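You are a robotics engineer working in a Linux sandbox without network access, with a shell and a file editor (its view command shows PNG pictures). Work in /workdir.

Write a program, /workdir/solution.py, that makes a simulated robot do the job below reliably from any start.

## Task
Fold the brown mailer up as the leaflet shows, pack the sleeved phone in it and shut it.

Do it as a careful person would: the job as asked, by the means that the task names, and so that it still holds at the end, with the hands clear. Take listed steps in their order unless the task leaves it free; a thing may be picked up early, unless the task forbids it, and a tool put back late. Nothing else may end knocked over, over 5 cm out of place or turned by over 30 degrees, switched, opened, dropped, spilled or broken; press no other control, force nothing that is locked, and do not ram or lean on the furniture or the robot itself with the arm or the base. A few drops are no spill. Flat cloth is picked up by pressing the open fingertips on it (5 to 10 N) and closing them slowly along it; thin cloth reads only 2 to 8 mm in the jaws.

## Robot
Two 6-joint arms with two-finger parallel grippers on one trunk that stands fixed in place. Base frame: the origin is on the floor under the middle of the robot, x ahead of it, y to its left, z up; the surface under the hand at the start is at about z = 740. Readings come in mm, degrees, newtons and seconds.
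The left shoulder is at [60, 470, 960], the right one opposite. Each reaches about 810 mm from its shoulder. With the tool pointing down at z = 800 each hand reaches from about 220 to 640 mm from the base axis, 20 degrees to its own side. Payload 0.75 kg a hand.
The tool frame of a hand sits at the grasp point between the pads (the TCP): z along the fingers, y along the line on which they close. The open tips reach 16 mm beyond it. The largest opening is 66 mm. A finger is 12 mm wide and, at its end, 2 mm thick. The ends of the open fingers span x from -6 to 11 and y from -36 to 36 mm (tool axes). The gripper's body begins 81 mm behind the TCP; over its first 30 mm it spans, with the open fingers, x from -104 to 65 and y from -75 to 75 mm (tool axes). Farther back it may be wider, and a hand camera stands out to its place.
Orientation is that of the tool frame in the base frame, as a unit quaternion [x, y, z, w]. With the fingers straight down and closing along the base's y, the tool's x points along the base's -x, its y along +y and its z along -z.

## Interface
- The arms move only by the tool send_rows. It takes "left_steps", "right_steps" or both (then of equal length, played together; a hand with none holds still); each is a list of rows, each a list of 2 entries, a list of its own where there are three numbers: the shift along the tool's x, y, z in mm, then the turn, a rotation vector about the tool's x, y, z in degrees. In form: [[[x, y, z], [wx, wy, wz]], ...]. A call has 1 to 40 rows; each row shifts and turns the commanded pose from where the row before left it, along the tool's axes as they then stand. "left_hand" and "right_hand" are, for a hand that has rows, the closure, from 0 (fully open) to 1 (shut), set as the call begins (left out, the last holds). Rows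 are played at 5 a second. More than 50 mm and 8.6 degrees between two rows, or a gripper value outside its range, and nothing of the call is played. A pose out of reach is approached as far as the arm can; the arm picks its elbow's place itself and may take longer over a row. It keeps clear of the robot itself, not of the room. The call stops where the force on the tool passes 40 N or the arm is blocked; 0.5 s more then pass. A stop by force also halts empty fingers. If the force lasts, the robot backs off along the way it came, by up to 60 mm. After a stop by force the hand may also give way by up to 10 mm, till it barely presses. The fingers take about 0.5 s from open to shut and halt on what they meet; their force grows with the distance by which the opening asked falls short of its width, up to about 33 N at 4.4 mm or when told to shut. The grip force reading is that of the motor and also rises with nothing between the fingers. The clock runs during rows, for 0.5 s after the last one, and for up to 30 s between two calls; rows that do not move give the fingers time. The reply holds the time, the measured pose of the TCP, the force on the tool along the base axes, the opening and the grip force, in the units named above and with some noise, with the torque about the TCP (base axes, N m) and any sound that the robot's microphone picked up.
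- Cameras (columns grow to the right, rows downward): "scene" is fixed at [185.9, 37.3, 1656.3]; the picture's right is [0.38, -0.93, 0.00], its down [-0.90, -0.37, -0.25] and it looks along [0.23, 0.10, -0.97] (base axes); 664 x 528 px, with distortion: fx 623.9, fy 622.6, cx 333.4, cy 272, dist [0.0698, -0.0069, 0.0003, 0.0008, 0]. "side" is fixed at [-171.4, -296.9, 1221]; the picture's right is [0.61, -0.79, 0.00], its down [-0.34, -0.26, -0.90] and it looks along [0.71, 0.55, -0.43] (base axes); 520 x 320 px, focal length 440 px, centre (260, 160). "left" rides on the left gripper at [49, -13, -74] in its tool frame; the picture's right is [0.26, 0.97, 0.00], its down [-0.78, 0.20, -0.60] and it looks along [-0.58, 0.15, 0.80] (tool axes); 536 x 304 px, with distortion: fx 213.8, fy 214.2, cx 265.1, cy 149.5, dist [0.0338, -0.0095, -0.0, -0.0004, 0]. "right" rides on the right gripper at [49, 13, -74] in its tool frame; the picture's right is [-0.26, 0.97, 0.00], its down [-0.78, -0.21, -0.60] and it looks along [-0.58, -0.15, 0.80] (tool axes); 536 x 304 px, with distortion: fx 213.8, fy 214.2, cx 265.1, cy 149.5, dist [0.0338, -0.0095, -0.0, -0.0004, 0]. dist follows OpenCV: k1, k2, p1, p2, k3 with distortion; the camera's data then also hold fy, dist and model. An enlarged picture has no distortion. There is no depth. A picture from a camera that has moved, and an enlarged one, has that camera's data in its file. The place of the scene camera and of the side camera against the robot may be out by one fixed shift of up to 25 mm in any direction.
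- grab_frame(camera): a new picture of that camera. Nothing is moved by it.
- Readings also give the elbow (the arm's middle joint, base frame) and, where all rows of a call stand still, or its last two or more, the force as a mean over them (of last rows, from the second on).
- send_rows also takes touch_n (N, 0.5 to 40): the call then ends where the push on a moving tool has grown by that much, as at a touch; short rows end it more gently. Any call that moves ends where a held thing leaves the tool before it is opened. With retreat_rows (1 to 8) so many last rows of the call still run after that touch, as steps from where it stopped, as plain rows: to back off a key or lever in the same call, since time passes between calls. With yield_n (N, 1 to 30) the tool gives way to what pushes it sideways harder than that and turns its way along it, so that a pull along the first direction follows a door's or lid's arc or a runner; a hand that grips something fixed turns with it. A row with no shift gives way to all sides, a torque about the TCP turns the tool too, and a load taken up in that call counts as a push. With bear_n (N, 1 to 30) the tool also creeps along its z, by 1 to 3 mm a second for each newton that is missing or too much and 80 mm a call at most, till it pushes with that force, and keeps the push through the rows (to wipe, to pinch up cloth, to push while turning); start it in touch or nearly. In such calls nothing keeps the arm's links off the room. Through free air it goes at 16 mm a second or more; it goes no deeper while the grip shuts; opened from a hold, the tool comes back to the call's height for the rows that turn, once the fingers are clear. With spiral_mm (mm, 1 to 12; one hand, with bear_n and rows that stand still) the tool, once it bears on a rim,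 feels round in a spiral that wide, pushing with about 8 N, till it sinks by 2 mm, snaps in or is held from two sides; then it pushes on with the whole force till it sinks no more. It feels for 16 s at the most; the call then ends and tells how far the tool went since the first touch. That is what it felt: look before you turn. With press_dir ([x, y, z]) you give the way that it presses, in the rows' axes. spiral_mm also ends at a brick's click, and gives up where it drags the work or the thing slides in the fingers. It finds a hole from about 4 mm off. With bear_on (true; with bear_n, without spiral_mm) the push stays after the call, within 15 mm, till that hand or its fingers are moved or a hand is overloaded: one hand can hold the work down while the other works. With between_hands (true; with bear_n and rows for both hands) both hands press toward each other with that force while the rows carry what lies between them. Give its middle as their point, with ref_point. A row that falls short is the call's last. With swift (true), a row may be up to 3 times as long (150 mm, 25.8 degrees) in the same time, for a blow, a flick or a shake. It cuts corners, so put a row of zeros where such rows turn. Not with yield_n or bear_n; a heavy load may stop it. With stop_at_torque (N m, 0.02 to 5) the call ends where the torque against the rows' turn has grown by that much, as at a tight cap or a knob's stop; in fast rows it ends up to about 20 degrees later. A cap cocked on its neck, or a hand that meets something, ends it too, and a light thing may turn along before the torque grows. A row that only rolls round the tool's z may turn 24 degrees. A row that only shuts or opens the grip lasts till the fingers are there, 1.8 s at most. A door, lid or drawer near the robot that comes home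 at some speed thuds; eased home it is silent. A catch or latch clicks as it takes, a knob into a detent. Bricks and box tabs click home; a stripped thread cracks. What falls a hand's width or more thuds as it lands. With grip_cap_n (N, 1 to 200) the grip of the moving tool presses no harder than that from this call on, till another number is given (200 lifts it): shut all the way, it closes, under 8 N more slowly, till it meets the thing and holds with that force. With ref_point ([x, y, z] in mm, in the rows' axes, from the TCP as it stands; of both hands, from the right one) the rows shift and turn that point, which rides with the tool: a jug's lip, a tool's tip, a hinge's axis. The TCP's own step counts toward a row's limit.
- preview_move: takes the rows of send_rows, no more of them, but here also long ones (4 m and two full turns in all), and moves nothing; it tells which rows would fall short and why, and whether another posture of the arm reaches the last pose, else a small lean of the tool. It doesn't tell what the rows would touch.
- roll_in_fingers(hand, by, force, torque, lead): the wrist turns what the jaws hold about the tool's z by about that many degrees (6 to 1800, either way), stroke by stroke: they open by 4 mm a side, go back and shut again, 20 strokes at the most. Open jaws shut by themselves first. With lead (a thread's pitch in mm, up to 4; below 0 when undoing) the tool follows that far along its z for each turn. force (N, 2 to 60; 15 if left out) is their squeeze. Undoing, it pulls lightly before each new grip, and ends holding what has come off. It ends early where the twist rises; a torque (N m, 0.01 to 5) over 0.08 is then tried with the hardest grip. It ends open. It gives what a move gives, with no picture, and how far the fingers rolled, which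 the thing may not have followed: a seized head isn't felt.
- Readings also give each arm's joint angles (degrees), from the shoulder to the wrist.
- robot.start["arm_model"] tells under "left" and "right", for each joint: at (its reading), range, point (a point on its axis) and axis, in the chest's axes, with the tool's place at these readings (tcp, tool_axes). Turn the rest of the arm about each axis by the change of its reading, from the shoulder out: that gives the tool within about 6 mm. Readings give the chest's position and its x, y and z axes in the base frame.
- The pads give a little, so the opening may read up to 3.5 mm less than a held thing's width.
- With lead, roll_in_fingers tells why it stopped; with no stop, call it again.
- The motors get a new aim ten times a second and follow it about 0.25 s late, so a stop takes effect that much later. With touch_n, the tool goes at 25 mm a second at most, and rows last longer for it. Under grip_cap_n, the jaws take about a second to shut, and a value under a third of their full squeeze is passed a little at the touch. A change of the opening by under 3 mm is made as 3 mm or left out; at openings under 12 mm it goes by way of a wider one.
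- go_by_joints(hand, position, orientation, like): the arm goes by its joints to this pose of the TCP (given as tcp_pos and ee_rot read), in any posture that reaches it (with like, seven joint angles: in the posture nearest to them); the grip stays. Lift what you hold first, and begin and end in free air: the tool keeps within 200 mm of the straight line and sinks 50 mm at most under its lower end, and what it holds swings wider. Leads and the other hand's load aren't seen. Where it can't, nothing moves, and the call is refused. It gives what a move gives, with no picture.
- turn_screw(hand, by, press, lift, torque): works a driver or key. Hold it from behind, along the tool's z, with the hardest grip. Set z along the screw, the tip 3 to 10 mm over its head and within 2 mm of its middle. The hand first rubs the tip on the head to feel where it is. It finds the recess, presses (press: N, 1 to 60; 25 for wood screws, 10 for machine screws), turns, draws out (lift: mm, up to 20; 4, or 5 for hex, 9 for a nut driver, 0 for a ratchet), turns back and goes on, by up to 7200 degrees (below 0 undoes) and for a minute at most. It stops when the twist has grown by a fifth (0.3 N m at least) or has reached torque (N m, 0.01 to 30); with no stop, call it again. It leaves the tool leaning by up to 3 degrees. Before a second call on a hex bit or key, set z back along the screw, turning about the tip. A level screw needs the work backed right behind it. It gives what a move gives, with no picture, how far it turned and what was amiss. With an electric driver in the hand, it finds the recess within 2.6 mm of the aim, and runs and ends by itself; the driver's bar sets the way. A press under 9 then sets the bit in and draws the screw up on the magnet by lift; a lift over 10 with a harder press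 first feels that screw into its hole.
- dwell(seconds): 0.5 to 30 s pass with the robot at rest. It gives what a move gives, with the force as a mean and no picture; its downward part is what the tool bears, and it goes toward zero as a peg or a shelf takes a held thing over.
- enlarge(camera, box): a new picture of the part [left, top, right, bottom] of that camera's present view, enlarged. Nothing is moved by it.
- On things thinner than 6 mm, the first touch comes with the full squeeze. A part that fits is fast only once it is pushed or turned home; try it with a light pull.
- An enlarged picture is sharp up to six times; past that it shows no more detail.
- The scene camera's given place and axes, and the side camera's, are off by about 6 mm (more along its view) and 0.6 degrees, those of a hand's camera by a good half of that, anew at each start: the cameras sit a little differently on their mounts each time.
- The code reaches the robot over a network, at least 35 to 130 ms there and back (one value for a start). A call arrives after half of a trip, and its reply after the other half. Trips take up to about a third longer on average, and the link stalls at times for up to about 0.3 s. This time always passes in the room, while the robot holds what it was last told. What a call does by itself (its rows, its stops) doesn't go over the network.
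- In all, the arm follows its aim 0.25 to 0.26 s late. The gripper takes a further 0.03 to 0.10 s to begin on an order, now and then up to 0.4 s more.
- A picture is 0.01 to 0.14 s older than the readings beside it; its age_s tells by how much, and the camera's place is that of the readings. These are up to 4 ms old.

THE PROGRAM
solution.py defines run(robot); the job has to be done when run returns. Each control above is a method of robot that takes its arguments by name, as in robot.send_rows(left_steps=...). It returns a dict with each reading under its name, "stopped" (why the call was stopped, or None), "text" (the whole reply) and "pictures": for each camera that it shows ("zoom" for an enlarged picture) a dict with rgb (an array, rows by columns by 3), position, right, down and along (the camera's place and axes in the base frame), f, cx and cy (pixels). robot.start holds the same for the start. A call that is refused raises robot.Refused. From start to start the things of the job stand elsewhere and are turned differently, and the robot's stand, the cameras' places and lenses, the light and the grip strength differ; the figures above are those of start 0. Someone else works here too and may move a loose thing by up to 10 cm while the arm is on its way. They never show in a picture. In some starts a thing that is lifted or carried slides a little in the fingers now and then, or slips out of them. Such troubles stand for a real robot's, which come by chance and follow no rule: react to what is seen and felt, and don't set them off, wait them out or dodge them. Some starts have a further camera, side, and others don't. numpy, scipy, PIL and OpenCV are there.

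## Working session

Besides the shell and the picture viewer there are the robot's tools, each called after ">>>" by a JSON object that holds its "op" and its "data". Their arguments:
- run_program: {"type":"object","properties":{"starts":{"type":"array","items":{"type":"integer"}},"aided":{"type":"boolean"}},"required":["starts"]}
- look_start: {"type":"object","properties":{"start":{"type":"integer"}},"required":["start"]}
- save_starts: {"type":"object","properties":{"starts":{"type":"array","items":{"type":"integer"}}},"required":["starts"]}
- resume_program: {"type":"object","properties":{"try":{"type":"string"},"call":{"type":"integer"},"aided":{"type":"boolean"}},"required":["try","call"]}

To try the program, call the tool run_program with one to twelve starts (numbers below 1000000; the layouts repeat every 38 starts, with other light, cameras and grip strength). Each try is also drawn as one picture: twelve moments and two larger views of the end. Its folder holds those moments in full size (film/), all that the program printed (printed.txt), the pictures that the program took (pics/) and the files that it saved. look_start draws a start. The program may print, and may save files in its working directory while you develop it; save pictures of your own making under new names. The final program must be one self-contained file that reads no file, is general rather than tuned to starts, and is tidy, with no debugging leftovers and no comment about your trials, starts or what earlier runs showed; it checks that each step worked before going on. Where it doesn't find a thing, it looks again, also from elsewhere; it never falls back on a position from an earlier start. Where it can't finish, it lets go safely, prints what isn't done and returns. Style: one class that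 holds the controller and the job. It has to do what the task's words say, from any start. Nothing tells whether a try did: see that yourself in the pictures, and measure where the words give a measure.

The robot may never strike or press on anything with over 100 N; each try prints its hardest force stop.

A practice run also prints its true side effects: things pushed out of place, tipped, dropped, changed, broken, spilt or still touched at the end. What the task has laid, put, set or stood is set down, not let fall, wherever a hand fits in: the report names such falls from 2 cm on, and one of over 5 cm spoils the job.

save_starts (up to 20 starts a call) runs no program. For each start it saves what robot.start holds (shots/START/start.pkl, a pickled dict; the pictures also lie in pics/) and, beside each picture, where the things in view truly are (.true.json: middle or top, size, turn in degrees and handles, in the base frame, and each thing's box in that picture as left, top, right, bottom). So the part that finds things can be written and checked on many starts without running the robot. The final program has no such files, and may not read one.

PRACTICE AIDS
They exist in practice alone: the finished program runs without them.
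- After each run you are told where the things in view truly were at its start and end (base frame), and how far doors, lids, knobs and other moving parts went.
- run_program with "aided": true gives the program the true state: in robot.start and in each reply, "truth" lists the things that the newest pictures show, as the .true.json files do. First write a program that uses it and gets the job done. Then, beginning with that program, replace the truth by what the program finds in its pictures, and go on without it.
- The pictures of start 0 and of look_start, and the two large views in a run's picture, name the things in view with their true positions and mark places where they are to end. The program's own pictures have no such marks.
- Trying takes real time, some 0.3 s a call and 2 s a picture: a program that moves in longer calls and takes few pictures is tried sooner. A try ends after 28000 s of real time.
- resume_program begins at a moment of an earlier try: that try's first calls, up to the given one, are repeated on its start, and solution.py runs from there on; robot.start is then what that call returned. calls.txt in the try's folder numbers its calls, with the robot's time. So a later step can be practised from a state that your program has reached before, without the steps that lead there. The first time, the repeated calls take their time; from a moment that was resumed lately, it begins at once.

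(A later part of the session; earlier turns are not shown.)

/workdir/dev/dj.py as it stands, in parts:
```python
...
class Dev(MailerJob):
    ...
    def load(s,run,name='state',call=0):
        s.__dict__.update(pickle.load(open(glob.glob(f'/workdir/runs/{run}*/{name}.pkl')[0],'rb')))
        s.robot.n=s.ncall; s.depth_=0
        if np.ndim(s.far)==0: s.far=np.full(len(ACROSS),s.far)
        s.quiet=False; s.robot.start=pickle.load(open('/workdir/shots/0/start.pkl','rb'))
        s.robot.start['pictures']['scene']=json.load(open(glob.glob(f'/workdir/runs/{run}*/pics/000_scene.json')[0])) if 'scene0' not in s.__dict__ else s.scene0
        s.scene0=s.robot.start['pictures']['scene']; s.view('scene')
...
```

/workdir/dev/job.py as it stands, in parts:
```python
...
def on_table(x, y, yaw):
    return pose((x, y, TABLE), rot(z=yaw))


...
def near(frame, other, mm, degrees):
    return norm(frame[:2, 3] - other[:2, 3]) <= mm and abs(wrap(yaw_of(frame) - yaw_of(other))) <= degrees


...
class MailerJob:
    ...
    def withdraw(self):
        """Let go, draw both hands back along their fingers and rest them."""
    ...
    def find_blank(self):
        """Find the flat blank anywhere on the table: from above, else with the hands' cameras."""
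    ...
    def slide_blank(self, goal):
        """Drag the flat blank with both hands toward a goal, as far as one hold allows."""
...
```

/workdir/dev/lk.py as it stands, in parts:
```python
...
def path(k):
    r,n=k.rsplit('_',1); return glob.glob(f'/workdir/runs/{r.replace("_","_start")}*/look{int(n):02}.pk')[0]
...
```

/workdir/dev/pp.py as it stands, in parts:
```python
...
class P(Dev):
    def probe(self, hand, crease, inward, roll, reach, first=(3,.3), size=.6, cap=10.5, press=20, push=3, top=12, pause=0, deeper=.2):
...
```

```bash
cd /workdir; cat dev/dj.py; grep -n "pinched\|lifted\|held\|pressed" runs/112_start236/trace.txt | head -60
```

```text
"""dev wrapper round the assembled job"""
import glob,json,pickle,numpy as np
src=''.join(open(f).read() for f in sorted(glob.glob('/workdir/src/[a-y]_*.py'))); open('/workdir/dev/job.py','w').write(src)
from job import *
np.set_printoptions(precision=1,suppress=True,linewidth=220)
NM={'front wall':'front','back wall':'back','lid':'lid','tuck flap':'tuck'}
for h in HANDS: NM.update({f'{h} {a}':f'{h} {b}' for a,b in {'outer wall':'outer','wall top':'top','inner wall':'inner','front ear':'front ear','back ear':'back ear','lid wing':'wing'}.items()})
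SH=lambda n:''.join(w[0].upper() if w in HANDS else w[0]+'e' if w in('front','back') and 'ear' in n else '' if w=='ear' else w for w in n.split())
def fit_truth(T):
    A=[];B=[]
    if 'brown mailer' not in T: return None
    A.append((0,0)); B.append(T['brown mailer']['centre'][:2]); y0=T['brown mailer']['yaw']
    for k,p in (('front wall',(0,-54)),('back wall',(0,54)),('left outer wall',(-93.2,0)),('right outer wall',(93.2,0))):
        if 'brown mailer '+k in T: A.append(p); B.append(T['brown mailer '+k]['pivot'][:2])
    A=np.c_[np.array(A,float),np.zeros(len(A))]; B=np.array(B)
    x=least_squares(lambda x:np.r_[(apply(on_table(*x),A)[:,:2]-B).ravel(),x[2]-y0],[*B[0],y0]).x
    return on_table(*x)
class Spy:
    def __init__(s,r): s.r=r; s.n=0
    def __getattr__(s,n):
        f=getattr(s.r,n)
        if not callable(f) or n=='Refused': return f
        def g(**k):
            s.n+=1; r=f(**k)
            if 'out of reach' in r.get('text',''): print('SHORT',[l[:300] for l in r['text'].split('\n') if 'reach' in l])
            if r.get('stopped'): print('STOP',r['stopped'][:70])
            if r.get("heard"): print("HEARD",r["heard"])
            return r
        return g
class Dev(MailerJob):
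    quiet=False; eps=1.2; tags=()
    def truth(s,*cams):
        T={}
        for c in cams:
            for t in s.robot.grab_frame(camera=c).get('truth',[]): T[t['name']]=t
        return T,{NM[k[13:]]:t['now'] for k,t in T.items() if k[13:] in NM}
    def dbg(s,tag,hand=None,cams=None):
        if s.quiet is True: return
        loud=s.quiet!=2 or tag in s.tags
        T,a=({},{}) if not loud else s.truth(*(cams or ([hand] if hand else ['scene']))); m=T.get('brown mailer',{}); o=''
        if hand:
            Mi=inv(s.box); w=s.reply[hand+'_opening']; c=s.contact[hand]; c=np.array([c[0],np.sign(c[1])*w/2,c[2]])
            o=f"pt {apply(Mi@s.where(hand),c)} err {apply(Mi@s.where(hand),TIP)-apply(Mi@s.wanted(hand),TIP)} w {w} g {s.reply[hand+'_gripper_force']} F {s.reply[hand+'_ft_force']@s.box[:3,:3]} oF {s.reply[OTHER[hand]+'_ft_force']@s.box[:3,:3]}"
        last=getattr(s,'_a',{}); (print if loud else s.trace)(tag,o,{SH(k):v for k,v in a.items() if abs(v-last.get(k,0))>s.eps},*([m['centre'],m['yaw'],m['tilt']] if m else [])); s._a={**last,**{k:v for k,v in a.items() if abs(v-last.get(k,0))>s.eps}}
    def trace(s,*a): print(s.robot.n,*a,file=open('trace.txt','a'))
    def __init__(s,robot): super().__init__(Spy(robot)); s.robot.n=0
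    def play(s,h,path,*a,**k):
        super().play(h,path,*a,**k)
        if not isinstance(s.robot.r,type): open('log.txt','a').write(' '.join(f'{v:.3f}' for v in np.r_[SIDE[h],s.goal[h],s.heading[h],s.force[h],s.joints(h)-s.goal[h],s.reply[h+'_ft_force'],getattr(s,'bias',{h:np.zeros(6)})[h]])+'\n')
    def note(s,*a):
        if a[0]=='STEP': s.trace(*a)
        if a[0]!='shot' or a[2]<.45: print(*[round(float(v),2) if isinstance(v,(float,np.floating)) else v for v in a])
    def take(s,n,r,k):
        v=super().take(n,r,k); s.__dict__.setdefault('T',{}).update({t['name']:t for t in r.get('truth',[])}); s.__dict__.setdefault('P',{})[n]=(r['pictures'][k],v.frame); return v
    def look(s,*creases):
        s.T={}; P=s.P={}; old=(s.box,dict(s.angle)); s.nlook=getattr(s,'nlook',0)+1
        try: super().look(*creases)
        finally:
            a={NM[k[13:]]:t['now'] for k,t in s.T.items() if k[13:] in NM}; b=fit_truth(s.T)
            if b is not None: b=getattr(s,'gauge',np.eye(4))@b
            pickle.dump(dict(pics=P,old=old,creases=creases,box=s.box if b is None else b,angle={**s.angle,**a},fresh=list(a),T=s.T),open(f'look{s.nlook:02}.pk','wb'))
            print(f'LOOK{s.nlook} {s.share:.2f}',s.box[:2,3].round(),round(yaw_of(s.box),1),'' if b is None else f'e{apply(inv(b),s.box[:3,3])[:2]} {wrap(yaw_of(s.box)-yaw_of(b)):.1f}',
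              ' '.join(f"{SH(k)} {v:.0f}"+(f'/{a[k]:.0f}' if k in a else '') for k,v in s.angle.items() if k in creases or abs(v-old[1][k])>3 or abs(v-a.get(k,v))>5))
    def check_still(s):
        try: super().check_still()
        finally:
            if s.still>10: print('still',s.still)
    def find_thing(s,name,so,k,h):
        s.T={}; f=super().find_thing(name,so,k,h); t=s.T.get('sleeved phone' if name=='phone' else 'blue parts tray')
        if t and h: print('  true',(f[:2,3]-apply(s.gauge,t['centre'])[:2]),round(wrap(2*(yaw_of(f)-t['yaw']))/2))
        return f
    def adjust(s,scene):
        super().adjust(scene); b=fit_truth(getattr(s,'T',{}))
        if b is not None: s.gauge=s.box@inv(b); print('GAUGE',s.box[:2,3]-b[:2,3],round(yaw_of(s.gauge),2))
    def dump(s,name='state',loud=True):
        pickle.dump({a:v for a,v in s.__dict__.items() if a not in('robot','reply','P','overview')}|{'ncall':s.robot.n+1},open(name+'.pkl','wb')); s.robot.dwell(seconds=.5); (print if loud else s.trace)('DUMP',name,s.robot.n)
    def load(s,run,name='state',call=0):
        s.__dict__.update(pickle.load(open(glob.glob(f'/workdir/runs/{run}*/{name}.pkl')[0],'rb')))
        s.robot.n=s.ncall; s.depth_=0
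        if np.ndim(s.far)==0: s.far=np.full(len(ACROSS),s.far)
        s.quiet=False; s.robot.start=pickle.load(open('/workdir/shots/0/start.pkl','rb'))
        s.robot.start['pictures']['scene']=json.load(open(glob.glob(f'/workdir/runs/{run}*/pics/000_scene.json')[0])) if 'scene0' not in s.__dict__ else s.scene0
        s.scene0=s.robot.start['pictures']['scene']; s.view('scene')
    def snap(s,hand,name,box=(150,60,390,240)):
        cv2.imwrite(name+'.png',s.robot.enlarge(camera=hand,box=list(box))['pictures']['zoom']['rgb'][...,::-1])
    def tipsnap(s,hand,point,half=16):
        pic=s.robot.start['pictures'][hand]; x,y,d=apply(inv(s.mount[hand]),point); m=np.array([pic['cx'],pic['cy']])+pic['f']*np.array([x,y])/d; h=pic['f']*half/d*np.array([1,.75])
        im=s.robot.enlarge(camera=hand,box=np.r_[m-h,m+h].astype(int).tolist())['pictures']['zoom']['rgb'][...,::-1]
        s.__dict__.setdefault('ims',[]).append(cv2.resize(im,(400,300),interpolation=cv2.INTER_AREA))
    def sheet(s,name='sheet',n=4):
        ims=s.ims+[s.ims[0]*0]*(-len(s.ims)%n); cv2.imwrite(name+'.png',np.vstack([np.hstack(ims[i:i+n]) for i in range(0,len(ims),n)])); s.ims=[]
    def attempt(s,what,done,step,*a):
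        was=done(); s.depth_=getattr(s,'depth_',0)+1; n=itertools.count()
        def noted(): s.note('STEP',what,next(n)); step()
        try: super().attempt(what,done,noted,*a)
        finally: s.depth_-=1
        if not was and not s.depth_: s.dump(what.replace(' ','_'),False)
    def stages(s,*names):
        try:
            for n in names: getattr(s,n)(); s.dump(n)
        except (Trouble,s.robot.Refused) as t: print('NOT DONE',t); s.dump('fail')
    ALL=('prepare','raise_walls','fold_ears','fold_sides','pack_phone','shut_lid','return_tray')
    def main(s,first='prepare',tags=()):
        import sys,time
        s.quiet=2; s.tags=tags; t=time.time(); sys.stdout=open('out.txt','w',buffering=1)
        try: s.stages(*s.ALL[s.ALL.index(first):])
        finally:
            sys.stdout=sys.__stdout__; L=open('out.txt').read().split('\n')
            print([l for l in L if l.startswith('NOT') or l.startswith('STEP') and l[-1]!='0'],round(time.time()-t))
17:228 pressed pt [-44.9 -49.1   3.5] err [ 0.   0.3 -0.1] w 55.9 g 0.1 F [ 3.8 -4.4 24.3] oF [-2.4 -2.1  1. ] {}
18:232 pinched pt [-45.  -49.6   3.4] err [-0.1  2.6  0.1] w 50.2 g 8.8 F [ 3.7 -9.6 11.1] oF [-1.2 -1.2  1.1] {}
19:233 lifted pt [-46.  -47.6   3.7] err [-1.   2.3  0. ] w 48.9 g 8.3 F [  4.7 -10.2  10.7] oF [-1.4 -0.7  0.5] {}
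20:234 lifted pt [-47.  -47.3   4. ] err [-2.   9.3 -2.7] w 34.3 g 0.0 F [ 2.8  0.1 15.1] oF [-0.5 -0.7  2.4] {}
21:235 held pt [-46.9 -47.1   4. ] err [-2.   9.5 -2.7] w 34.3 g 0.1 F [ 1.4 -2.6 11.2] oF [-0.8 -0.2  0.3] {}
25:260 pressed pt [-45.7 -49.2   3.5] err [-0.1  0.3 -0. ] w 55.9 g 0.1 F [ 3.1 -4.  24.3] oF [-0.9 -0.7 -0.1] {}
26:264 pinched pt [-46.2 -50.1   3.7] err [-0.5  2.2  0.4] w 50.2 g 8.6 F [ 3.6 -9.3  9.5] oF [ 0.  -0.4  0. ] {}
27:265 lifted pt [-47.  -47.9   3.6] err [-1.3  2.1 -0.1] w 48.9 g 9.3 F [  4.2 -10.7  10.2] oF [-0.   0.2  0.4] {}
28:266 lifted pt [-47.8 -47.    3.8] err [-2.1 10.5 -3. ] w 32.8 g 0.0 F [ 0.9  2.4 15.2] oF [-0.3  0.2  0.8] {}
29:267 held pt [-47.8 -47.1   3.9] err [-2.1 10.5 -3. ] w 32.5 g 0.0 F [ 1.2  1.5 11.8] oF [-0.   0.3 -0.1] {}
33:292 pressed pt [-46.5 -48.4   3.4] err [-0.1  0.3 -0.1] w 55.9 g 0.0 F [ 2.4 -4.4 23.3] oF [0.5 0.5 0.5] {}
34:296 pinched pt [-47.  -49.3   3.6] err [-0.5  2.2  0.2] w 50.2 g 8.0 F [ 3.5 -8.9  9.3] oF [ 0.6 -0.3 -0.4] {}
35:297 lifted pt [-48.2 -46.9   3.6] err [-1.8  2.6 -0.1] w 48.4 g 9.3 F [ 3.4 -8.2 10.8] oF [-0.8 -0.6  0.5] {}
36:298 lifted pt [-48.8 -46.2   3.8] err [-2.4 10.2 -2.9] w 33.5 g 0.0 F [ 2.4  0.1 14.6] oF [-0.5 -0.6  0.1] {}
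37:299 held pt [-48.9 -46.1   4. ] err [-2.4 10.4 -2.8] w 33.3 g 0.1 F [ 1.6 -1.4 11.8] oF [-0.1 -0.   0. ] {}
41:324 pressed pt [-46.1 -48.4   3.6] err [-0.1  0.4 -0.1] w 55.9 g 0.0 F [ 5.5 -3.5 22.9] oF [-1.   0.3 -0.8] {}
42:328 pinched pt [-46.7 -51.1   3.8] err [-0.7  1.4  0.4] w 48.6 g 9.3 F [ 4.3 -9.2  9.2] oF [-0.2  0.3 -1.2] {}
43:329 lifted pt [-47.7 -47.5   3.6] err [-1.7  1.9 -0.3] w 47.3 g 8.1 F [  2.6 -10.2  11.2] oF [-0.5  0.4 -0.5] {}
44:330 lifted pt [-48.7 -47.2   3.9] err [-2.7  9.2 -2.8] w 32.2 g 0.0 F [ 3.3 -3.1 11.9] oF [-0.   0.2  0.1] {}
45:331 held pt [-48.7 -47.2   3.9] err [-2.7  9.3 -2.8] w 32.0 g 0.1 F [ 1.6 -2.7  8.5] oF [-0.3  0.1  0.8] {}
49:356 pressed pt [-46.1 -48.6   3.4] err [-0.   0.4 -0. ] w 55.6 g 0.1 F [ 3.  -2.4 22.5] oF [-0.1  0.6  0.2] {}
50:360 pinched pt [-46.3 -50.4   3.2] err [-0.1  1.2  0.3] w 50.2 g 9.6 F [ 4.2 -8.6 11.2] oF [ 0.3  0.5 -0.2] {}
51:361 lifted pt [-47.9 -47.7   3.4] err [-1.7  1.7  0.1] w 48.9 g 9.5 F [ 2.6 -7.5  9.7] oF [ 0.1 -0.7  0.8] {}
52:362 lifted pt [-48.6 -47.2   3.7] err [-2.6  9.7 -2.9] w 32.8 g 0.1 F [ 2.3  2.7 15.4] oF [-0.2 -0.5  0.2] {}
53:363 held pt [-48.7 -47.3   3.7] err [-2.5  9.7 -2.8] w 32.5 g 0.0 F [ 1.9  0.9 12.4] oF [-0.8 -0.2 -0.3] {}
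57:388 pressed pt [-46.  -49.2   3.4] err [-0.1  0.2 -0.1] w 55.9 g 0.0 F [ 3.5 -1.5 23.2] oF [ 0.8  0.  -0.2] {}
58:392 pinched pt [-46.7 -50.    3.7] err [-0.8  2.3  0.3] w 50.2 g 8.5 F [ 1.8 -4.2  8.5] oF [ 0.1  0.5 -0.2] {}
59:393 lifted pt [-47.3 -48.1   3.6] err [-1.4  1.6  0. ] w 49.4 g 8.5 F [ 3.5 -9.9 10.8] oF [ 0.2 -0.4 -1.1] {}
60:394 lifted pt [-48.4 -48.6   3.8] err [-2.5  8.1 -2.9] w 34.3 g 0.1 F [ 2.2  1.1 13.3] oF [ 0.8 -0.9  0.5] {}
61:395 held pt [-48.4 -48.5   3.9] err [-2.5  8.2 -2.7] w 34.3 g 0.1 F [ 3.2 -0.2 11.7] oF [ 0.1 -0.8  0.8] {}
65:423 pressed pt [-46.7 -49.3   3.5] err [-0.   0.2 -0.1] w 55.9 g 0.1 F [ 3.4 -4.6 22.9] oF [-0.3 -0.2  0.1] {}
66:427 pinched pt [-47.2 -51.3   3.5] err [-0.6  2.1  0.2] w 48.1 g 9.2 F [ 3.2 -5.5  8.3] oF [-0.3 -0.1  0.3] {}
67:428 lifted pt [-49.  -47.9   3.7] err [-2.3  2.8  0.1] w 45.8 g 9.5 F [ 5.  -8.1 10.8] oF [-0.2  0.1 -0.2] {}
68:429 lifted pt [-49.1 -49.1   3.6] err [-2.5  7.7 -2.9] w 32.5 g 0.1 F [ 2.5  1.7 15.4] oF [-1.1 -0.5 -0.8] {}
69:430 held pt [-49.2 -49.2   3.6] err [-2.5  7.8 -2.8] w 32.0 g 0.1 F [ 1.7 -0.1 12.3] oF [ 0.  -0.2 -1.1] {}
73:458 pressed pt [-47.4 -48.8   3.6] err [-0.1  0.4 -0. ] w 55.4 g 0.1 F [ 4.5 -4.2 21.5] oF [-0.6 -0.5  0.4] {}
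74:462 pinched pt [-47.9 -49.9   3.3] err [-0.5  2.4  0. ] w 49.4 g 8.2 F [ 5.6 -8.2  8.9] oF [-0.7  0.8  0.5] {}
75:463 lifted pt [-49.6 -47.3   3.4] err [-2.3  2.3 -0.3] w 48.1 g 9.5 F [ 4.5 -8.4 10. ] oF [-0.4  0.2  0.4] {}
76:464 lifted pt [-50.4 -48.3   4. ] err [-3.1  7.7 -2.4] w 34.3 g 0.1 F [ 0.2  1.2 14.1] oF [ 0.2 -0.4 -1.1] {}
77:465 held pt [-50.5 -48.4   4.1] err [-3.1  7.9 -2.4] w 33.8 g 0.1 F [ 1.6 -1.3 10. ] oF [ 0.1 -0.9  0. ] {}
```

```bash
cd /workdir; cat src/b_vision.py src/d_look.py
```

```text
# ---------------------------------------------------------------- pictures

# Hues as the logarithms of red and of blue over green.
HUES = {'grey': (0, -.03), 'table': (-.19, -.14), 'card': (.21, -.32), 'paper': (.06, -.15), 'tray': (-.18, .24),
        'sleeve': (.27, -.02), 'phone': (.6, -.08), 'label': (.08, -.6), 'other': (-.5, .55)}
KIND = {name: index for index, name in enumerate(HUES)}
PHONE_KINDS = ('sleeve', 'phone', 'label')


def camera_frame(picture):
    u, _, v = np.linalg.svd(np.c_[picture['right'], picture['down'], picture['along']])
    return pose(picture['position'], u @ v)


def make_view(picture, frame):
    """A picture with its camera, balanced in colour by the table, and what each pixel shows."""
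    rgb = cv2.GaussianBlur(picture['rgb'].astype(np.float32), (0, 0), .7) + 4
    hue = np.log(rgb[..., ::2] / rgb[..., 1:2])
    table = (norm(hue - HUES['table'], axis=2) < .13) & (rgb[..., 1] > 40)
    if table.mean() > .02:
        cast = (np.median(hue[table], axis=0) - HUES['table']).astype(np.float32)
        hue -= cast
        rgb[..., ::2] /= np.exp(cast)
    kinds = np.argmin([((hue - np.float32(known)) ** 2).sum(2) for known in HUES.values()], axis=0).astype(np.uint8)
    bright = np.median(rgb[table, 1]) if table.any() else 120
    kinds[(rgb.max(2) < 25) | (kinds == KIND['paper']) & (rgb[..., 1] < .75 * bright)] = KIND['grey']
    pink = np.isin(kinds, (KIND['sleeve'], KIND['phone']))
    glare = (picture['rgb'][..., 0] > 235) & (kinds != KIND['card'])       # next to pink, this is a washed-out sleeve
    count, patches = cv2.connectedComponents(cv2.dilate(np.uint8(glare | pink), np.ones((3, 3), np.uint8)))
    kinds[glare & (np.bincount(patches[pink], minlength=count) > 30)[patches]] = KIND['sleeve']
    return SimpleNamespace(rgb=rgb, kinds=kinds, bright=bright, frame=frame, centre=np.array([picture['cx'], picture['cy']]) - .5,
                           focal=np.array([picture['f'], picture.get('fy', picture['f'])]),
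                           dist=picture.get('dist', np.zeros(5)))


def project(view, points, frame=None):
    """Pixels of points; those that the lens cannot see land far outside the picture."""
    local = apply(inv(view.frame if frame is None else frame), points)
    seen = norm(local[..., :2], axis=-1) < 1.6 * local[..., 2]
    x, y = np.moveaxis(local[..., :2] / np.where(seen, local[..., 2], 1e9)[..., None], -1, 0)
    k1, k2, p1, p2, k3 = view.dist
    r = x * x + y * y
    bent = np.stack([x * k + 2 * p1 * x * y + p2 * (r + 2 * x * x), y * k + p1 * (r + 2 * y * y) + 2 * p2 * x * y], -1)
    return np.where(seen[..., None], bent * view.focal + view.centre, -1000)


def sample(image, pixels, smooth=True):
    return cv2.remap(image, pixels.astype(np.float32), None, cv2.INTER_LINEAR if smooth else cv2.INTER_NEAREST)


def table_map(view, xs, ys):
    """What a view shows at a grid of places on the table."""
    x, y = np.meshgrid(xs, ys, indexing='ij')
    return sample(view.kinds, project(view, np.stack([x, y, 0 * x + TABLE], -1)), smooth=False)


def worth(kinds):
    """For each kind of pixel, whether it speaks for a thing of some kinds or against it."""
    return np.array([1 if name in kinds else 0 if name in ('grey', 'paper') else -1 for name in HUES], np.float32)


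def search(views, solids, kinds, guess, reach, turns, cell):
    """The pose near a guess at which some solids best cover the pixels of their kinds, and how well they do."""
    def shadows(view, turn):
        eye, frame = view.frame[:3, 3], guess @ pose(turn=rot(z=turn))
        placed = [apply(frame, solid) - eye for solid in solids]
        return [eye[:2] - guess[:2, 3] + p[:, :2] * (TABLE - eye[2]) / p[:, 2:] for p in placed]

    size = math.ceil((max(norm(np.vstack(shadows(view, turn)), axis=1).max()
                          for view in views for turn in turns[::4]) + 20) / cell)
    offsets = np.arange(-size - reach // cell, size + reach // cell + 1) * cell
    maps = [worth(kinds)[table_map(view, guess[0, 3] + offsets, guess[1, 3] + offsets)] for view in views]
    band = cv2.getStructuringElement(cv2.MORPH_ELLIPSE, (2 * (12 // cell) + 1,) * 2)
    best = (-1, guess)
    for turn in turns:
        scores = []
        for view, seen in zip(views, maps):
            cover = np.zeros((2 * size + 1,) * 2, np.float32)
            for shadow in shadows(view, turn):
                cv2.fillConvexPoly(cover, cv2.convexHull(np.int32((shadow[:, ::-1] / cell + size) * 16)), 1, shift=4)
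            wide = cv2.dilate(cover, band)
            scores.append(cv2.matchTemplate(seen, 2 * cover - wide, cv2.TM_CCORR) / wide.sum())
        i, j = np.unravel_index(np.argmax(sum(scores)), scores[0].shape)
        total = sum(score[i, j] for score in scores)
        if total > best[0]:
            best = total, on_table(guess[0, 3] + offsets[size + i], guess[1, 3] + offsets[size + j], yaw_of(guess) + turn)
    return best[1], best[0]


def block(half_x, half_y, bottom, top):
    return np.array([(x, y, z) for x in (-half_x, half_x) for y in (-half_y, half_y) for z in (bottom, top)], float)


TRAY = block(65, 95, 0, 11)
PHONE = block(28, 63, 4, 28)


def mailer_solids(angles):
    frames = panel_frames(np.eye(4), angles)
    return [apply(frames[name], [(x, y, MID) for x, y in panel[3]]) for name, panel in PANELS.items()]


def blank_map():
    """The number of the panel at every half millimetre of the flat blank, 0 beside it."""
    image = np.zeros((760, 880), np.uint8)
    for number, panel in enumerate(PANELS.values(), 1):
        cv2.fillPoly(image, [np.int32((np.array(panel[3]) + BLANK_CORNER) * 32)], number, shift=4)
    return image


def rim_samples():
    """Points along the outlines of the panels: their panel, their place and their outward normal."""
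    samples = []
    for index, panel in enumerate(PANELS.values()):
        corners = np.array([(x, y, 0.) for x, y in panel[3]])
        following = np.roll(corners, -1, axis=0)
        up = np.array([0, 0, np.sign(np.cross(corners, following)[:, 2].sum())])
        for a, b in zip(corners, following):
            count = round(norm(b - a) / 5)
            samples += [(index, a + (b - a) * (i + .5) / count, np.cross(b - a, up) / norm(b - a)) for i in range(count)]
    return [np.array(column) for column in zip(*samples)]


BLANK_CORNER = np.array([220, 120])
BLANK = blank_map()
RIM_PANEL, RIM_POINT, RIM_NORMAL = rim_samples()


def sight(view, box):
    """The camera's frame, turned so that the flat blank best covers the card in its picture."""
    inside = np.uint8(BLANK[::16, ::16] > 0)
    rows, columns = np.nonzero(cv2.dilate(inside, np.ones((5, 5), np.uint8)))
    points = apply(box, np.c_[np.c_[columns, rows] * 8 - BLANK_CORNER, 0 * rows])[None]
    signs, seen = 2. * inside[rows, columns] - 1, worth(('card',))[view.kinds]
    turns = itertools.product(range(-14, 15, 2), range(-14, 15, 2), range(-6, 7, 3))
    return max((view.frame @ pose(turn=rot(*turn)) for turn in turns),
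               key=lambda frame: sample(seen, project(view, points, frame), smooth=False)[0] @ signs)


def frame_stack(box, angles):
    return np.array(list(panel_frames(box, angles).values()))


def carried(frames, points):
    return np.einsum('nij,nj->ni', frames[:, :3, :3], points) + frames[:, :3, 3]


def hit(number, frame, eye, rays, face):
    """How far along each ray from the eye a panel lies; infinite for the rays that pass it."""
    start, ways = (eye - frame[:3, 3]) @ frame[:3, :3], rays @ frame[:3, :3]
    far = (face - start[2]) / (ways[:, 2] + 1e-9)
    x, y = (np.clip((start[i] + BLANK_CORNER[i] + far * ways[:, i]) * 2 + .5, 0, BLANK.shape[1 - i] - 1).astype(int) for i in (0, 1))
    return np.where((BLANK[y, x] == number) & (far > 0), far, np.inf)


def first_hit(frames, eye, rays):
    return np.min([hit(number, frame, eye, rays, face) for number, frame in enumerate(frames, 1) for face in (0, CARD)], axis=0)


def judge(view, middle):
    """A function that tells how badly some panel frames explain a view: by card in the wrong
    place, and by changes of shade within a panel."""
    eye = view.frame[:3, 3]
    grid = np.mgrid[-230:231:5, -230:231:5].reshape(2, -1).T
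    points = middle + grid @ np.linalg.svd([middle - eye])[2][1:]
    pixels = project(view, points)[None]
    kinds, red = sample(view.kinds, pixels, smooth=False)[0], sample(view.rgb, pixels)[0, :, 0]
    backdrop = np.isin(kinds, (KIND['grey'], KIND['paper'])) & (red > .55 * view.bright)
    plain = np.isin(kinds, (KIND['card'], KIND['table'], KIND['tray'])) | backdrop
    rays, card, shade = points[plain] - eye, kinds[plain] == KIND['card'], np.log(red[plain] + 8)
    known = {}

    def cost(frames):
        depths = [np.full(len(rays), 1e9)]
        for number, frame in enumerate(frames, 1):
            if number not in known or (known[number][0] != frame).any():
                known[number] = frame, hit(number, frame, eye, rays, MID)
            depths.append(known[number][1])
        panel = np.argmin(depths, axis=0)
        both = card & (panel > 0)
        means = np.bincount(panel[both], shade[both]) / np.bincount(panel[both]).clip(1)
        return (card != (panel > 0)).sum() + np.minimum(((shade[both] - means[panel[both]]) / .5) ** 2, .7).sum()

    return cost


def bend_to_match(views, box, angles, creases):
    """The pose of the mailer, and the angles of some creases, that explain the views best."""
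    judges = [judge(view, apply(box, BLANK_MIDDLE + (0, 0, 40))) for view in views]

    def state(x):
        return box @ pose((x[0], x[1], 0), rot(z=x[2] / 2)), {**angles, **dict(zip(creases, x[3:]))}

    def cost(x):
        frames = frame_stack(*state(x))
        return sum(one(frames) for one in judges) + .05 * abs(x - old).sum()

    def polish(x):
        least, moves = cost(x), np.eye(len(x))
        moves = np.vstack([moves, moves[3:-1] - moves[4:]])
        for size in (12, 6, 6, 3, 3):
            for move in np.vstack([moves, -moves]) * size:
                while (trial := cost(x + move)) < least:
                    x, least = x + move, trial
        return x

    old = np.array([0, 0, 0] + [angles[name] for name in creases], float)
    lowest = [-45 if name.endswith('ear') else 0 for name in creases]
    grids = [np.linspace(low, 90, (19, 10, 6)[len(creases) - 1]) for low in lowest]
    best = polish(min([old] + [np.r_[0, 0, 0, shape] for shape in itertools.product(*grids)], key=cost))
    for index, low in enumerate(lowest, 3):
        best = min([best] + [np.r_[best[:index], angle, best[index + 1:]] for angle in range(low, 100, 9)], key=cost)
    return state(polish(best))


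def contour(view, frame, frames):
    """The edges of the mailer that stand out in a view: for each sample its panel, its place on the
    panel, its pixel, the way out across it, and whether more card lies behind it."""
    eye, own = frame[:3, 3], frames[RIM_PANEL]
    local = np.einsum('nji,nj->ni', own[:, :3, :3], eye - own[:, :3, 3]) - RIM_POINT
    above = local[:, 2] > MID
    points = RIM_POINT + np.outer(above != ((local * RIM_NORMAL).sum(1) > 0), (0, 0, CARD))
    places = carried(own, points)
    rays, along = places - eye, carried(own, points + np.cross(RIM_NORMAL, (0, 0, 1))) - places
    out = np.cross(rays, along)
    out *= (np.sign((out * (places - carried(own, RIM_POINT - 3 * RIM_NORMAL + (0, 0, MID)))).sum(1)) / norm(out, axis=1))[:, None]
    distance = norm(rays, axis=1)
    gap = np.min([(first_hit(frames, eye, rays + out * mm) - 1) * distance for mm in (1, 4.5)], axis=0)
    pixels = project(view, places, frame)
    tangent = project(view, places + along, frame) - pixels
    across = np.c_[tangent[:, 1], -tangent[:, 0]] / (norm(tangent, axis=1, keepdims=True) + 1e-9)
    across *= np.sign((across * (project(view, places + out, frame) - pixels)).sum(1))[:, None]
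    keep = (gap > 5) & (pixels > 3).all(1) & (pixels < np.array(view.kinds.shape[::-1]) - 4).all(1)
    return RIM_PANEL[keep], points[keep], pixels[keep], across[keep], np.isfinite(gap[keep])


def edge_offsets(view, pixels, across, inner, reach):
    """How far across each expected edge the picture has one, in pixels, and how clearly."""
    ticks = np.arange(-reach - 3, reach + 3.1, .5)
    spots = pixels[:, None] + across[:, None] * ticks[:, None]
    rgb, kinds = sample(view.rgb, spots), sample(view.kinds, spots, smooth=False)
    red, light = rgb[..., 0] - rgb[..., 1], rgb.sum(2)
    level = light[:, 4:-8] + light[:, 8:-4] + 60
    outline = (red[:, 4:-8] - red[:, 8:-4]) / level * 25 * (kinds[:, 12:] == KIND['table'])
    shading = abs(light[:, 4:-8] - light[:, 8:-4]) / level * 6 * (kinds[:, 12:] == KIND['card'])
    strength = np.where(inner[:, None], shading, outline) * (kinds[:, :-12] == KIND['card'])
    ticks, rows = ticks[6:-6], np.arange(len(pixels))
    peak = np.clip(np.argmax(strength / (1 + (ticks / reach) ** 2), axis=1), 1, len(ticks) - 2)
    before, at, after = (strength[rows, peak + i] for i in (-1, 0, 1))
    fine = np.clip((before - after) / np.minimum(before - 2 * at + after, -1e-6), -1, 1) / 4
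    open_to_view = np.isin(kinds[:, [0, -1]], (KIND['card'], KIND['table'])).all(1)
    return ticks[peak] + fine, np.clip(2 * at - .3, 0, 1), open_to_view


def fit(views, box, angles, slack, reaches):
    """Move the mailer, its creases and the cameras till the model's edges lie on those in the views. The slack
    tells how far 'box' and 'camera' (mm, degrees) and each named crease may be off. Gives the box,
    the angles, the cameras' frames and the share of the unhidden outline that was found in place."""
    creases = [name for name in slack if name in PANELS]
    sigma = np.r_[np.array(slack['box'])[[0, 0, 1]], [slack[name] for name in creases],
                  np.tile(np.repeat(slack['camera'], 3), len(views))]

    def state(x):
        moves = x[3 + len(creases):].reshape(-1, 6)
        return (box @ pose((x[0], x[1], 0), rot(z=x[2])),
                {**angles, **{name: angles[name] + change for name, change in zip(creases, x[3:])}},
                [view.frame @ pose(move[:3], rot(*move[3:])) for view, move in zip(views, moves)])

    def misses(x):
        *shape, cameras = state(x)
        frames = frame_stack(*shape)
        return np.concatenate([((project(view, carried(frames[panels], points), camera) - targets) * across).sum(1)
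                               for view, camera, (panels, points, targets, across, *_) in zip(views, cameras, edges)])

    x = np.zeros(len(sigma))
    for reach in reaches:
        *shape, cameras = state(x)
        edges = []
        for view, camera in zip(views, cameras):
            panels, points, pixels, across, inner = contour(view, camera, frame_stack(*shape))
            offsets, clear, shown = edge_offsets(view, pixels, across, inner, reach) if len(panels) else (inner,) * 3
            edges.append((panels, points, pixels + across * offsets[:, None], across, clear, inner, shown & ~inner))
        clear, inner, outline = (np.concatenate([edge[i] for edge in edges]) for i in (4, 5, 6))
        miss = misses(x)
        slopes = np.array([(misses(x + step) - miss) / .01 for step in np.eye(len(x)) * .01]).T
        change = np.zeros(len(x))
        for _ in range(5):
            weights = clear * np.where(inner, .3, 1) / (1 + ((miss + slopes @ change) * 4 / reach) ** 2) / reach
            change = -np.linalg.solve(slopes.T @ (slopes * weights[:, None]) + np.diag(sigma ** -2.),
                                      slopes.T @ (weights * miss) + x / sigma ** 2)
        x += change
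    return (*state(x), ((abs(misses(x)) < 1.2) & (clear > .2) & outline).sum() / max(120, outline.sum()))

    # ------------------------------------------------------------ looking

    def take(self, name, reply, key):
        """A view from a picture of a camera, with the camera where it truly is."""
        picture = reply['pictures'][key]
        view = make_view(picture, camera_frame(picture))
        if name in HANDS:
            view.readings = joints_for(name, view.frame @ inv(CAMERA_MOUNT[name]))
            view.frame = tool_pose(name, view.readings + self.zero[name]) @ self.mount[name]
        elif self.scene_frame is not None:
            view.frame = self.scene_frame
        return view

    def view(self, name):
        view = self.take(name, self.robot.grab_frame(camera=name), name)
        if name == 'scene':
            self.overview = view
        return view

    def close_view(self, hand, point, half_width):
        """An enlarged view of the surroundings of a point."""
        picture = self.robot.start['pictures'][hand]
        x, y, depth = apply(inv(self.where(hand) @ self.mount[hand]), point)
        size = np.array(picture['rgb'].shape[1::-1])
        half = np.minimum(picture['f'] * half_width / depth * np.array([1, .8]), size / 2)
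        middle = np.clip(np.array([picture['cx'], picture['cy']]) + picture['f'] * np.array([x, y]) / depth, half, size - half)
        return self.take(hand, self.robot.enlarge(camera=hand, box=np.r_[middle - half, middle + half].astype(int).tolist()), 'zoom')

    def find_blank(self):
        """Find the flat blank anywhere on the table: from above, else with the hands' cameras."""
        for name in ('scene',) + HANDS:
            view = self.view(name)
            box, quality = search([view], mailer_solids({}), ('card',), on_table(380, 60, 0), 360, np.arange(0, 360, 4), 6)
            if quality > .35:
                self.box, *_, share = fit([view], box, self.angle, {'box': (20, 5), 'camera': (.1, .01)}, (8, 4, 2, 2))
                if share > .35:
                    return view
        raise Trouble('the blank was not found')

    def survey(self):
        """Photograph the flat blank from many postures, and learn from that where the arms and cameras truly are."""
        for _ in range(3):
            self.find_blank()
            before, shots = self.box, []
            centre = apply(before, BLANK_MIDDLE)
            for hand in HANDS:
                s = SIDE[hand]
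                anchor = np.array([np.clip(centre[0], 330, 390), s * np.clip(s * centre[1], 30, 230), TABLE])
                for azimuth, dip, roll in SURVEY:
                    spot = anchor - aim(-s * azimuth, dip)[:, 2] * (140 + .4 * norm(anchor - centre))
                    target = facing(spot, centre, s * roll)
                    if self.room(hand, [target]) > 3:
                        self.swing(hand, target)
                        self.stay(hand, 1)
                        shots += self.locate_camera(hand)
                self.leave(hand)
            scene = self.find_blank()
            if norm(self.box[:3, 3] - before[:3, 3]) < 3 and min(sum(shot[0] == h for shot in shots) for h in HANDS) >= 3:
                self.surveys.append((before, shots))
                self.adjust(scene)
                return
        raise Trouble('the cameras could not be matched to the blank')

    def locate_camera(self, hand):
        """The joint readings of a hand and the frame of its camera over the blank, if it sees enough."""
        view = self.view(hand)
        view.frame = sight(view, self.box)
        _, _, (frame,), share = fit([view], self.box, self.angle, {'box': (.01, .01), 'camera': (20, 6)}, (16, 8, 4, 2, 2, 2))
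        self.note('shot', hand, share)
        return [(hand, view.readings, inv(self.box) @ frame)] if share > .75 else []

    def adjust(self, scene):
        """Solve for the zeros of the joints, the mounts of the cameras and the places of the surveyed blanks."""
        def unpack(x):
            zeros = dict(zip(HANDS, (x[:6], x[12:18])))
            mounts = {hand: CAMERA_MOUNT[hand] @ pose(m[:3], rot(*m[3:])) for hand, m in zip(HANDS, (x[6:12], x[18:24]))}
            return zeros, mounts, [box @ pose((a, b, 0), rot(z=c)) for (box, _), (a, b, c) in zip(self.surveys, x[24:].reshape(-1, 3))]

        def misses(x):
            zeros, mounts, boxes = unpack(x)
            rows = [.4 * x / sigma]
            for box, (_, shots) in zip(boxes, self.surveys):
                for hand, q, frame in shots:
                    seen, expected = box @ frame, tool_pose(hand, q + zeros[hand]) @ mounts[hand]
                    rows += [apply(seen - expected, (0, 0, 110)), 2 * rotvec(seen[:3, :3] @ expected[:3, :3].T)]
            return np.concatenate(rows)

        sigma = np.array(([.5, .7, .7, 2, 2, 2] + [2.5] * 3 + [.3] * 3) * 2 + [30, 30, 5] * len(self.surveys))
        result = least_squares(misses, np.zeros(len(sigma)), loss='soft_l1', f_scale=1.5, x_scale=sigma)
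        self.note('adjust', result.fun[len(sigma):].std(), result.x)
        zeros, self.mount, boxes = unpack(result.x)
        for hand in HANDS:
            self.goal[hand] = self.goal[hand] + zeros[hand] - self.zero[hand]
        self.zero = zeros
        scene.frame = camera_frame(self.robot.start['pictures']['scene'])
        seen, *_ = fit([scene], search([scene], mailer_solids({}), ('card',), boxes[-1], 90, np.arange(-4, 5), 3)[0],
                       self.angle, {'box': (20, 5), 'camera': (.1, .01)}, (6, 3, 2))
        scene.frame = boxes[-1] @ inv(seen) @ scene.frame
        self.box, _, (self.scene_frame,), _ = fit([scene], boxes[-1], self.angle, {'box': (.01, .01), 'camera': (15, .6)}, (3, 2, 2))

    def find_limits(self):
        """Learn where the table begins, and where the leaflet stands on it."""
        view, xs = self.view('scene'), np.arange(420, 760, 2)
        nearby = table_map(view, range(160, 320, 4), range(-260, 460, 4))
        self.edge = 160 + 4 * np.argmax((nearby == KIND['table']).sum(1) > 25)
        paper = np.uint8(table_map(view, xs, ACROSS) == KIND['paper'])
        for x, y, _ in apply(self.box, RIM_POINT):          # the blurred rim of the card has the hue of paper
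            cv2.circle(paper, (round((y - ACROSS[0]) / 2), round((x - xs[0]) / 2)), 4, 0, -1)
        paper = cv2.morphologyEx(paper, cv2.MORPH_OPEN, np.ones((3, 3), np.uint8))
        count, labels, stats, _ = cv2.connectedComponentsWithStats(cv2.dilate(paper, np.ones((9, 9), np.uint8)))
        taken = np.zeros_like(paper)
        taken[-1] = 1
        for label in range(1, count):
            if stats[label, cv2.CC_STAT_AREA] > 2400:
                cv2.fillConvexPoly(taken, cv2.convexHull(cv2.findNonZero(paper & (labels == label))), 1)
        self.far = xs[cv2.dilate(taken, np.ones((1, 13), np.uint8)).argmax(0)]

    def find_thing(self, name, solids, kinds, height):
        """Find a thing on the table: from above, else with the right hand's camera from
        several places. Given a height, the hand then measures its place from there."""
        for y in (None, -330, -200, -60, 100):
            view = self.view('scene') if y is None else self.view_down((380, y), 240)
            found, quality = search([view], solids, kinds, on_table(380, -150, 0), 360, np.arange(0, 180, 6), 6)
            if quality > .3 and height:
                view = self.view_down(found[:2, 3], height)
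                found, quality = search([view], solids, kinds, found, 80, np.arange(-90, 90, 4), 4)
            self.note(name, found[:2, 3], yaw_of(found), quality)
            if quality > .3:
                return search([view], solids, kinds, found, 6, np.arange(-4, 5), 1)[0]
        raise Trouble(f'the {name} was not found')

    def view_down(self, spot, height):
        """A view from the right hand, held over a spot on the table."""
        x, y = spot
        above = np.array([np.clip(x - 35, 270, 410), min(y, -110), TABLE + height])
        self.swing('right', facing(above, (x, y, TABLE), 0), grip=OPEN)
        self.stay('right', 2)
        view = self.view('right')
        self.leave('right')
        return view

    def find_tray(self):
        self.tray = self.find_thing('tray', [TRAY], ('tray',) + PHONE_KINDS, 230)

    def find_phone(self, height=None):
        self.phone = self.find_thing('phone', [PHONE], PHONE_KINDS, height)

    def look(self, *creases):
        """Find the mailer's place and the angles of its creases anew; the named ones may have turned far."""
        free = [hand for hand in HANDS if self.gate[hand] is None]
        shapes = [self.angle] + [{**self.angle, name: angle} for name in creases[:1] for angle in (45, 88)]
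        for camera, reach, turn in [('scene', 0, 0), ('scene', 132, 40), ('scene', 320, 180)] + [(hand, 320, 180) for hand in free]:
            box, first = self.box, self.view(camera)
            if reach:
                box, _ = max((search([first], mailer_solids(shape), ('card',), box, reach, np.arange(-turn, turn + 1, 4), 4)
                              for shape in shapes), key=lambda found: found[1])
            views = [first] + [self.close_view(hand, apply(box, (0, 40, 50)), 230) for hand in free]
            box, angles = bend_to_match(views, box, self.angle, creases)
            frames = panel_frames(box, angles)
            slack = {name: 10 if name in creases else .5 if frames[name][2, 2] > .998 else 3 for name in PANELS if name not in self.fixed}
            box, angles, _, share = fit(views, box, angles, {**slack, 'box': (8, 4), 'camera': (1, .25)}, (8, 5, 3, 2, 2))
            self.share = share
            if share > (.75 if reach else .85):
                self.box, self.angle = box, angles
                return
        raise Trouble('the mailer was not found')

    def check_still(self):
        """Make sure that nothing has been moved since the last look from above."""
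        before, now = self.overview, self.view('scene')
        things = np.isin(before.kinds, [KIND[name] for name in ('card', 'tray') + PHONE_KINDS])
        bare = np.isin(now.kinds, (KIND['table'], KIND['tray'])) & (now.kinds != before.kinds) & (now.rgb[..., 1] > .6 * now.bright)
        count = cv2.erode(np.uint8(things & bare), np.ones((4, 4), np.uint8)).sum()
        self.still = count
        if count > 80:
            raise Trouble('something was moved meanwhile')
```

```bash
cd /workdir; cat >> dev/pp.py <<'E'
    def relay(j,goal):
        for _ in range(4):
            if near(j.box,goal,10,4): break
            try: j.slide_blank(goal)
            except Trouble as t: print('relay',str(t)[:50]); j.withdraw()
            j.find_blank()
    def series2(j,hand,variants,goal,inward=90,roll=90,reach=45):
        j.quiet=True
        for v in variants:
            j.relay(goal); v=dict(v); x=v.pop('x',-45); r=v.pop('roll',roll); h=v.pop('hand',hand)
            try: print(v,x,j.probe(h,(x,-54),inward,r,reach,**v),j.box[:2,3].round(),flush=True)
            except Trouble as t: print(v,'TROUBLE',str(t)[:60]); j.withdraw()
            j.find_blank()
E
cat > solution.py <<'E'
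import sys; sys.path.insert(0,'/workdir/dev')
from pp import *
def run(robot):
    j=P(robot); j.load('112_start236','prepare')
    V=[dict(),dict(push=0,press=25),dict(push=1.5,press=27),dict(x=45),dict(push=3,press=25,cap=9)]
    j.series2('left',V*5,on_table(315,140,0))
E
```

```text
(no output)
```

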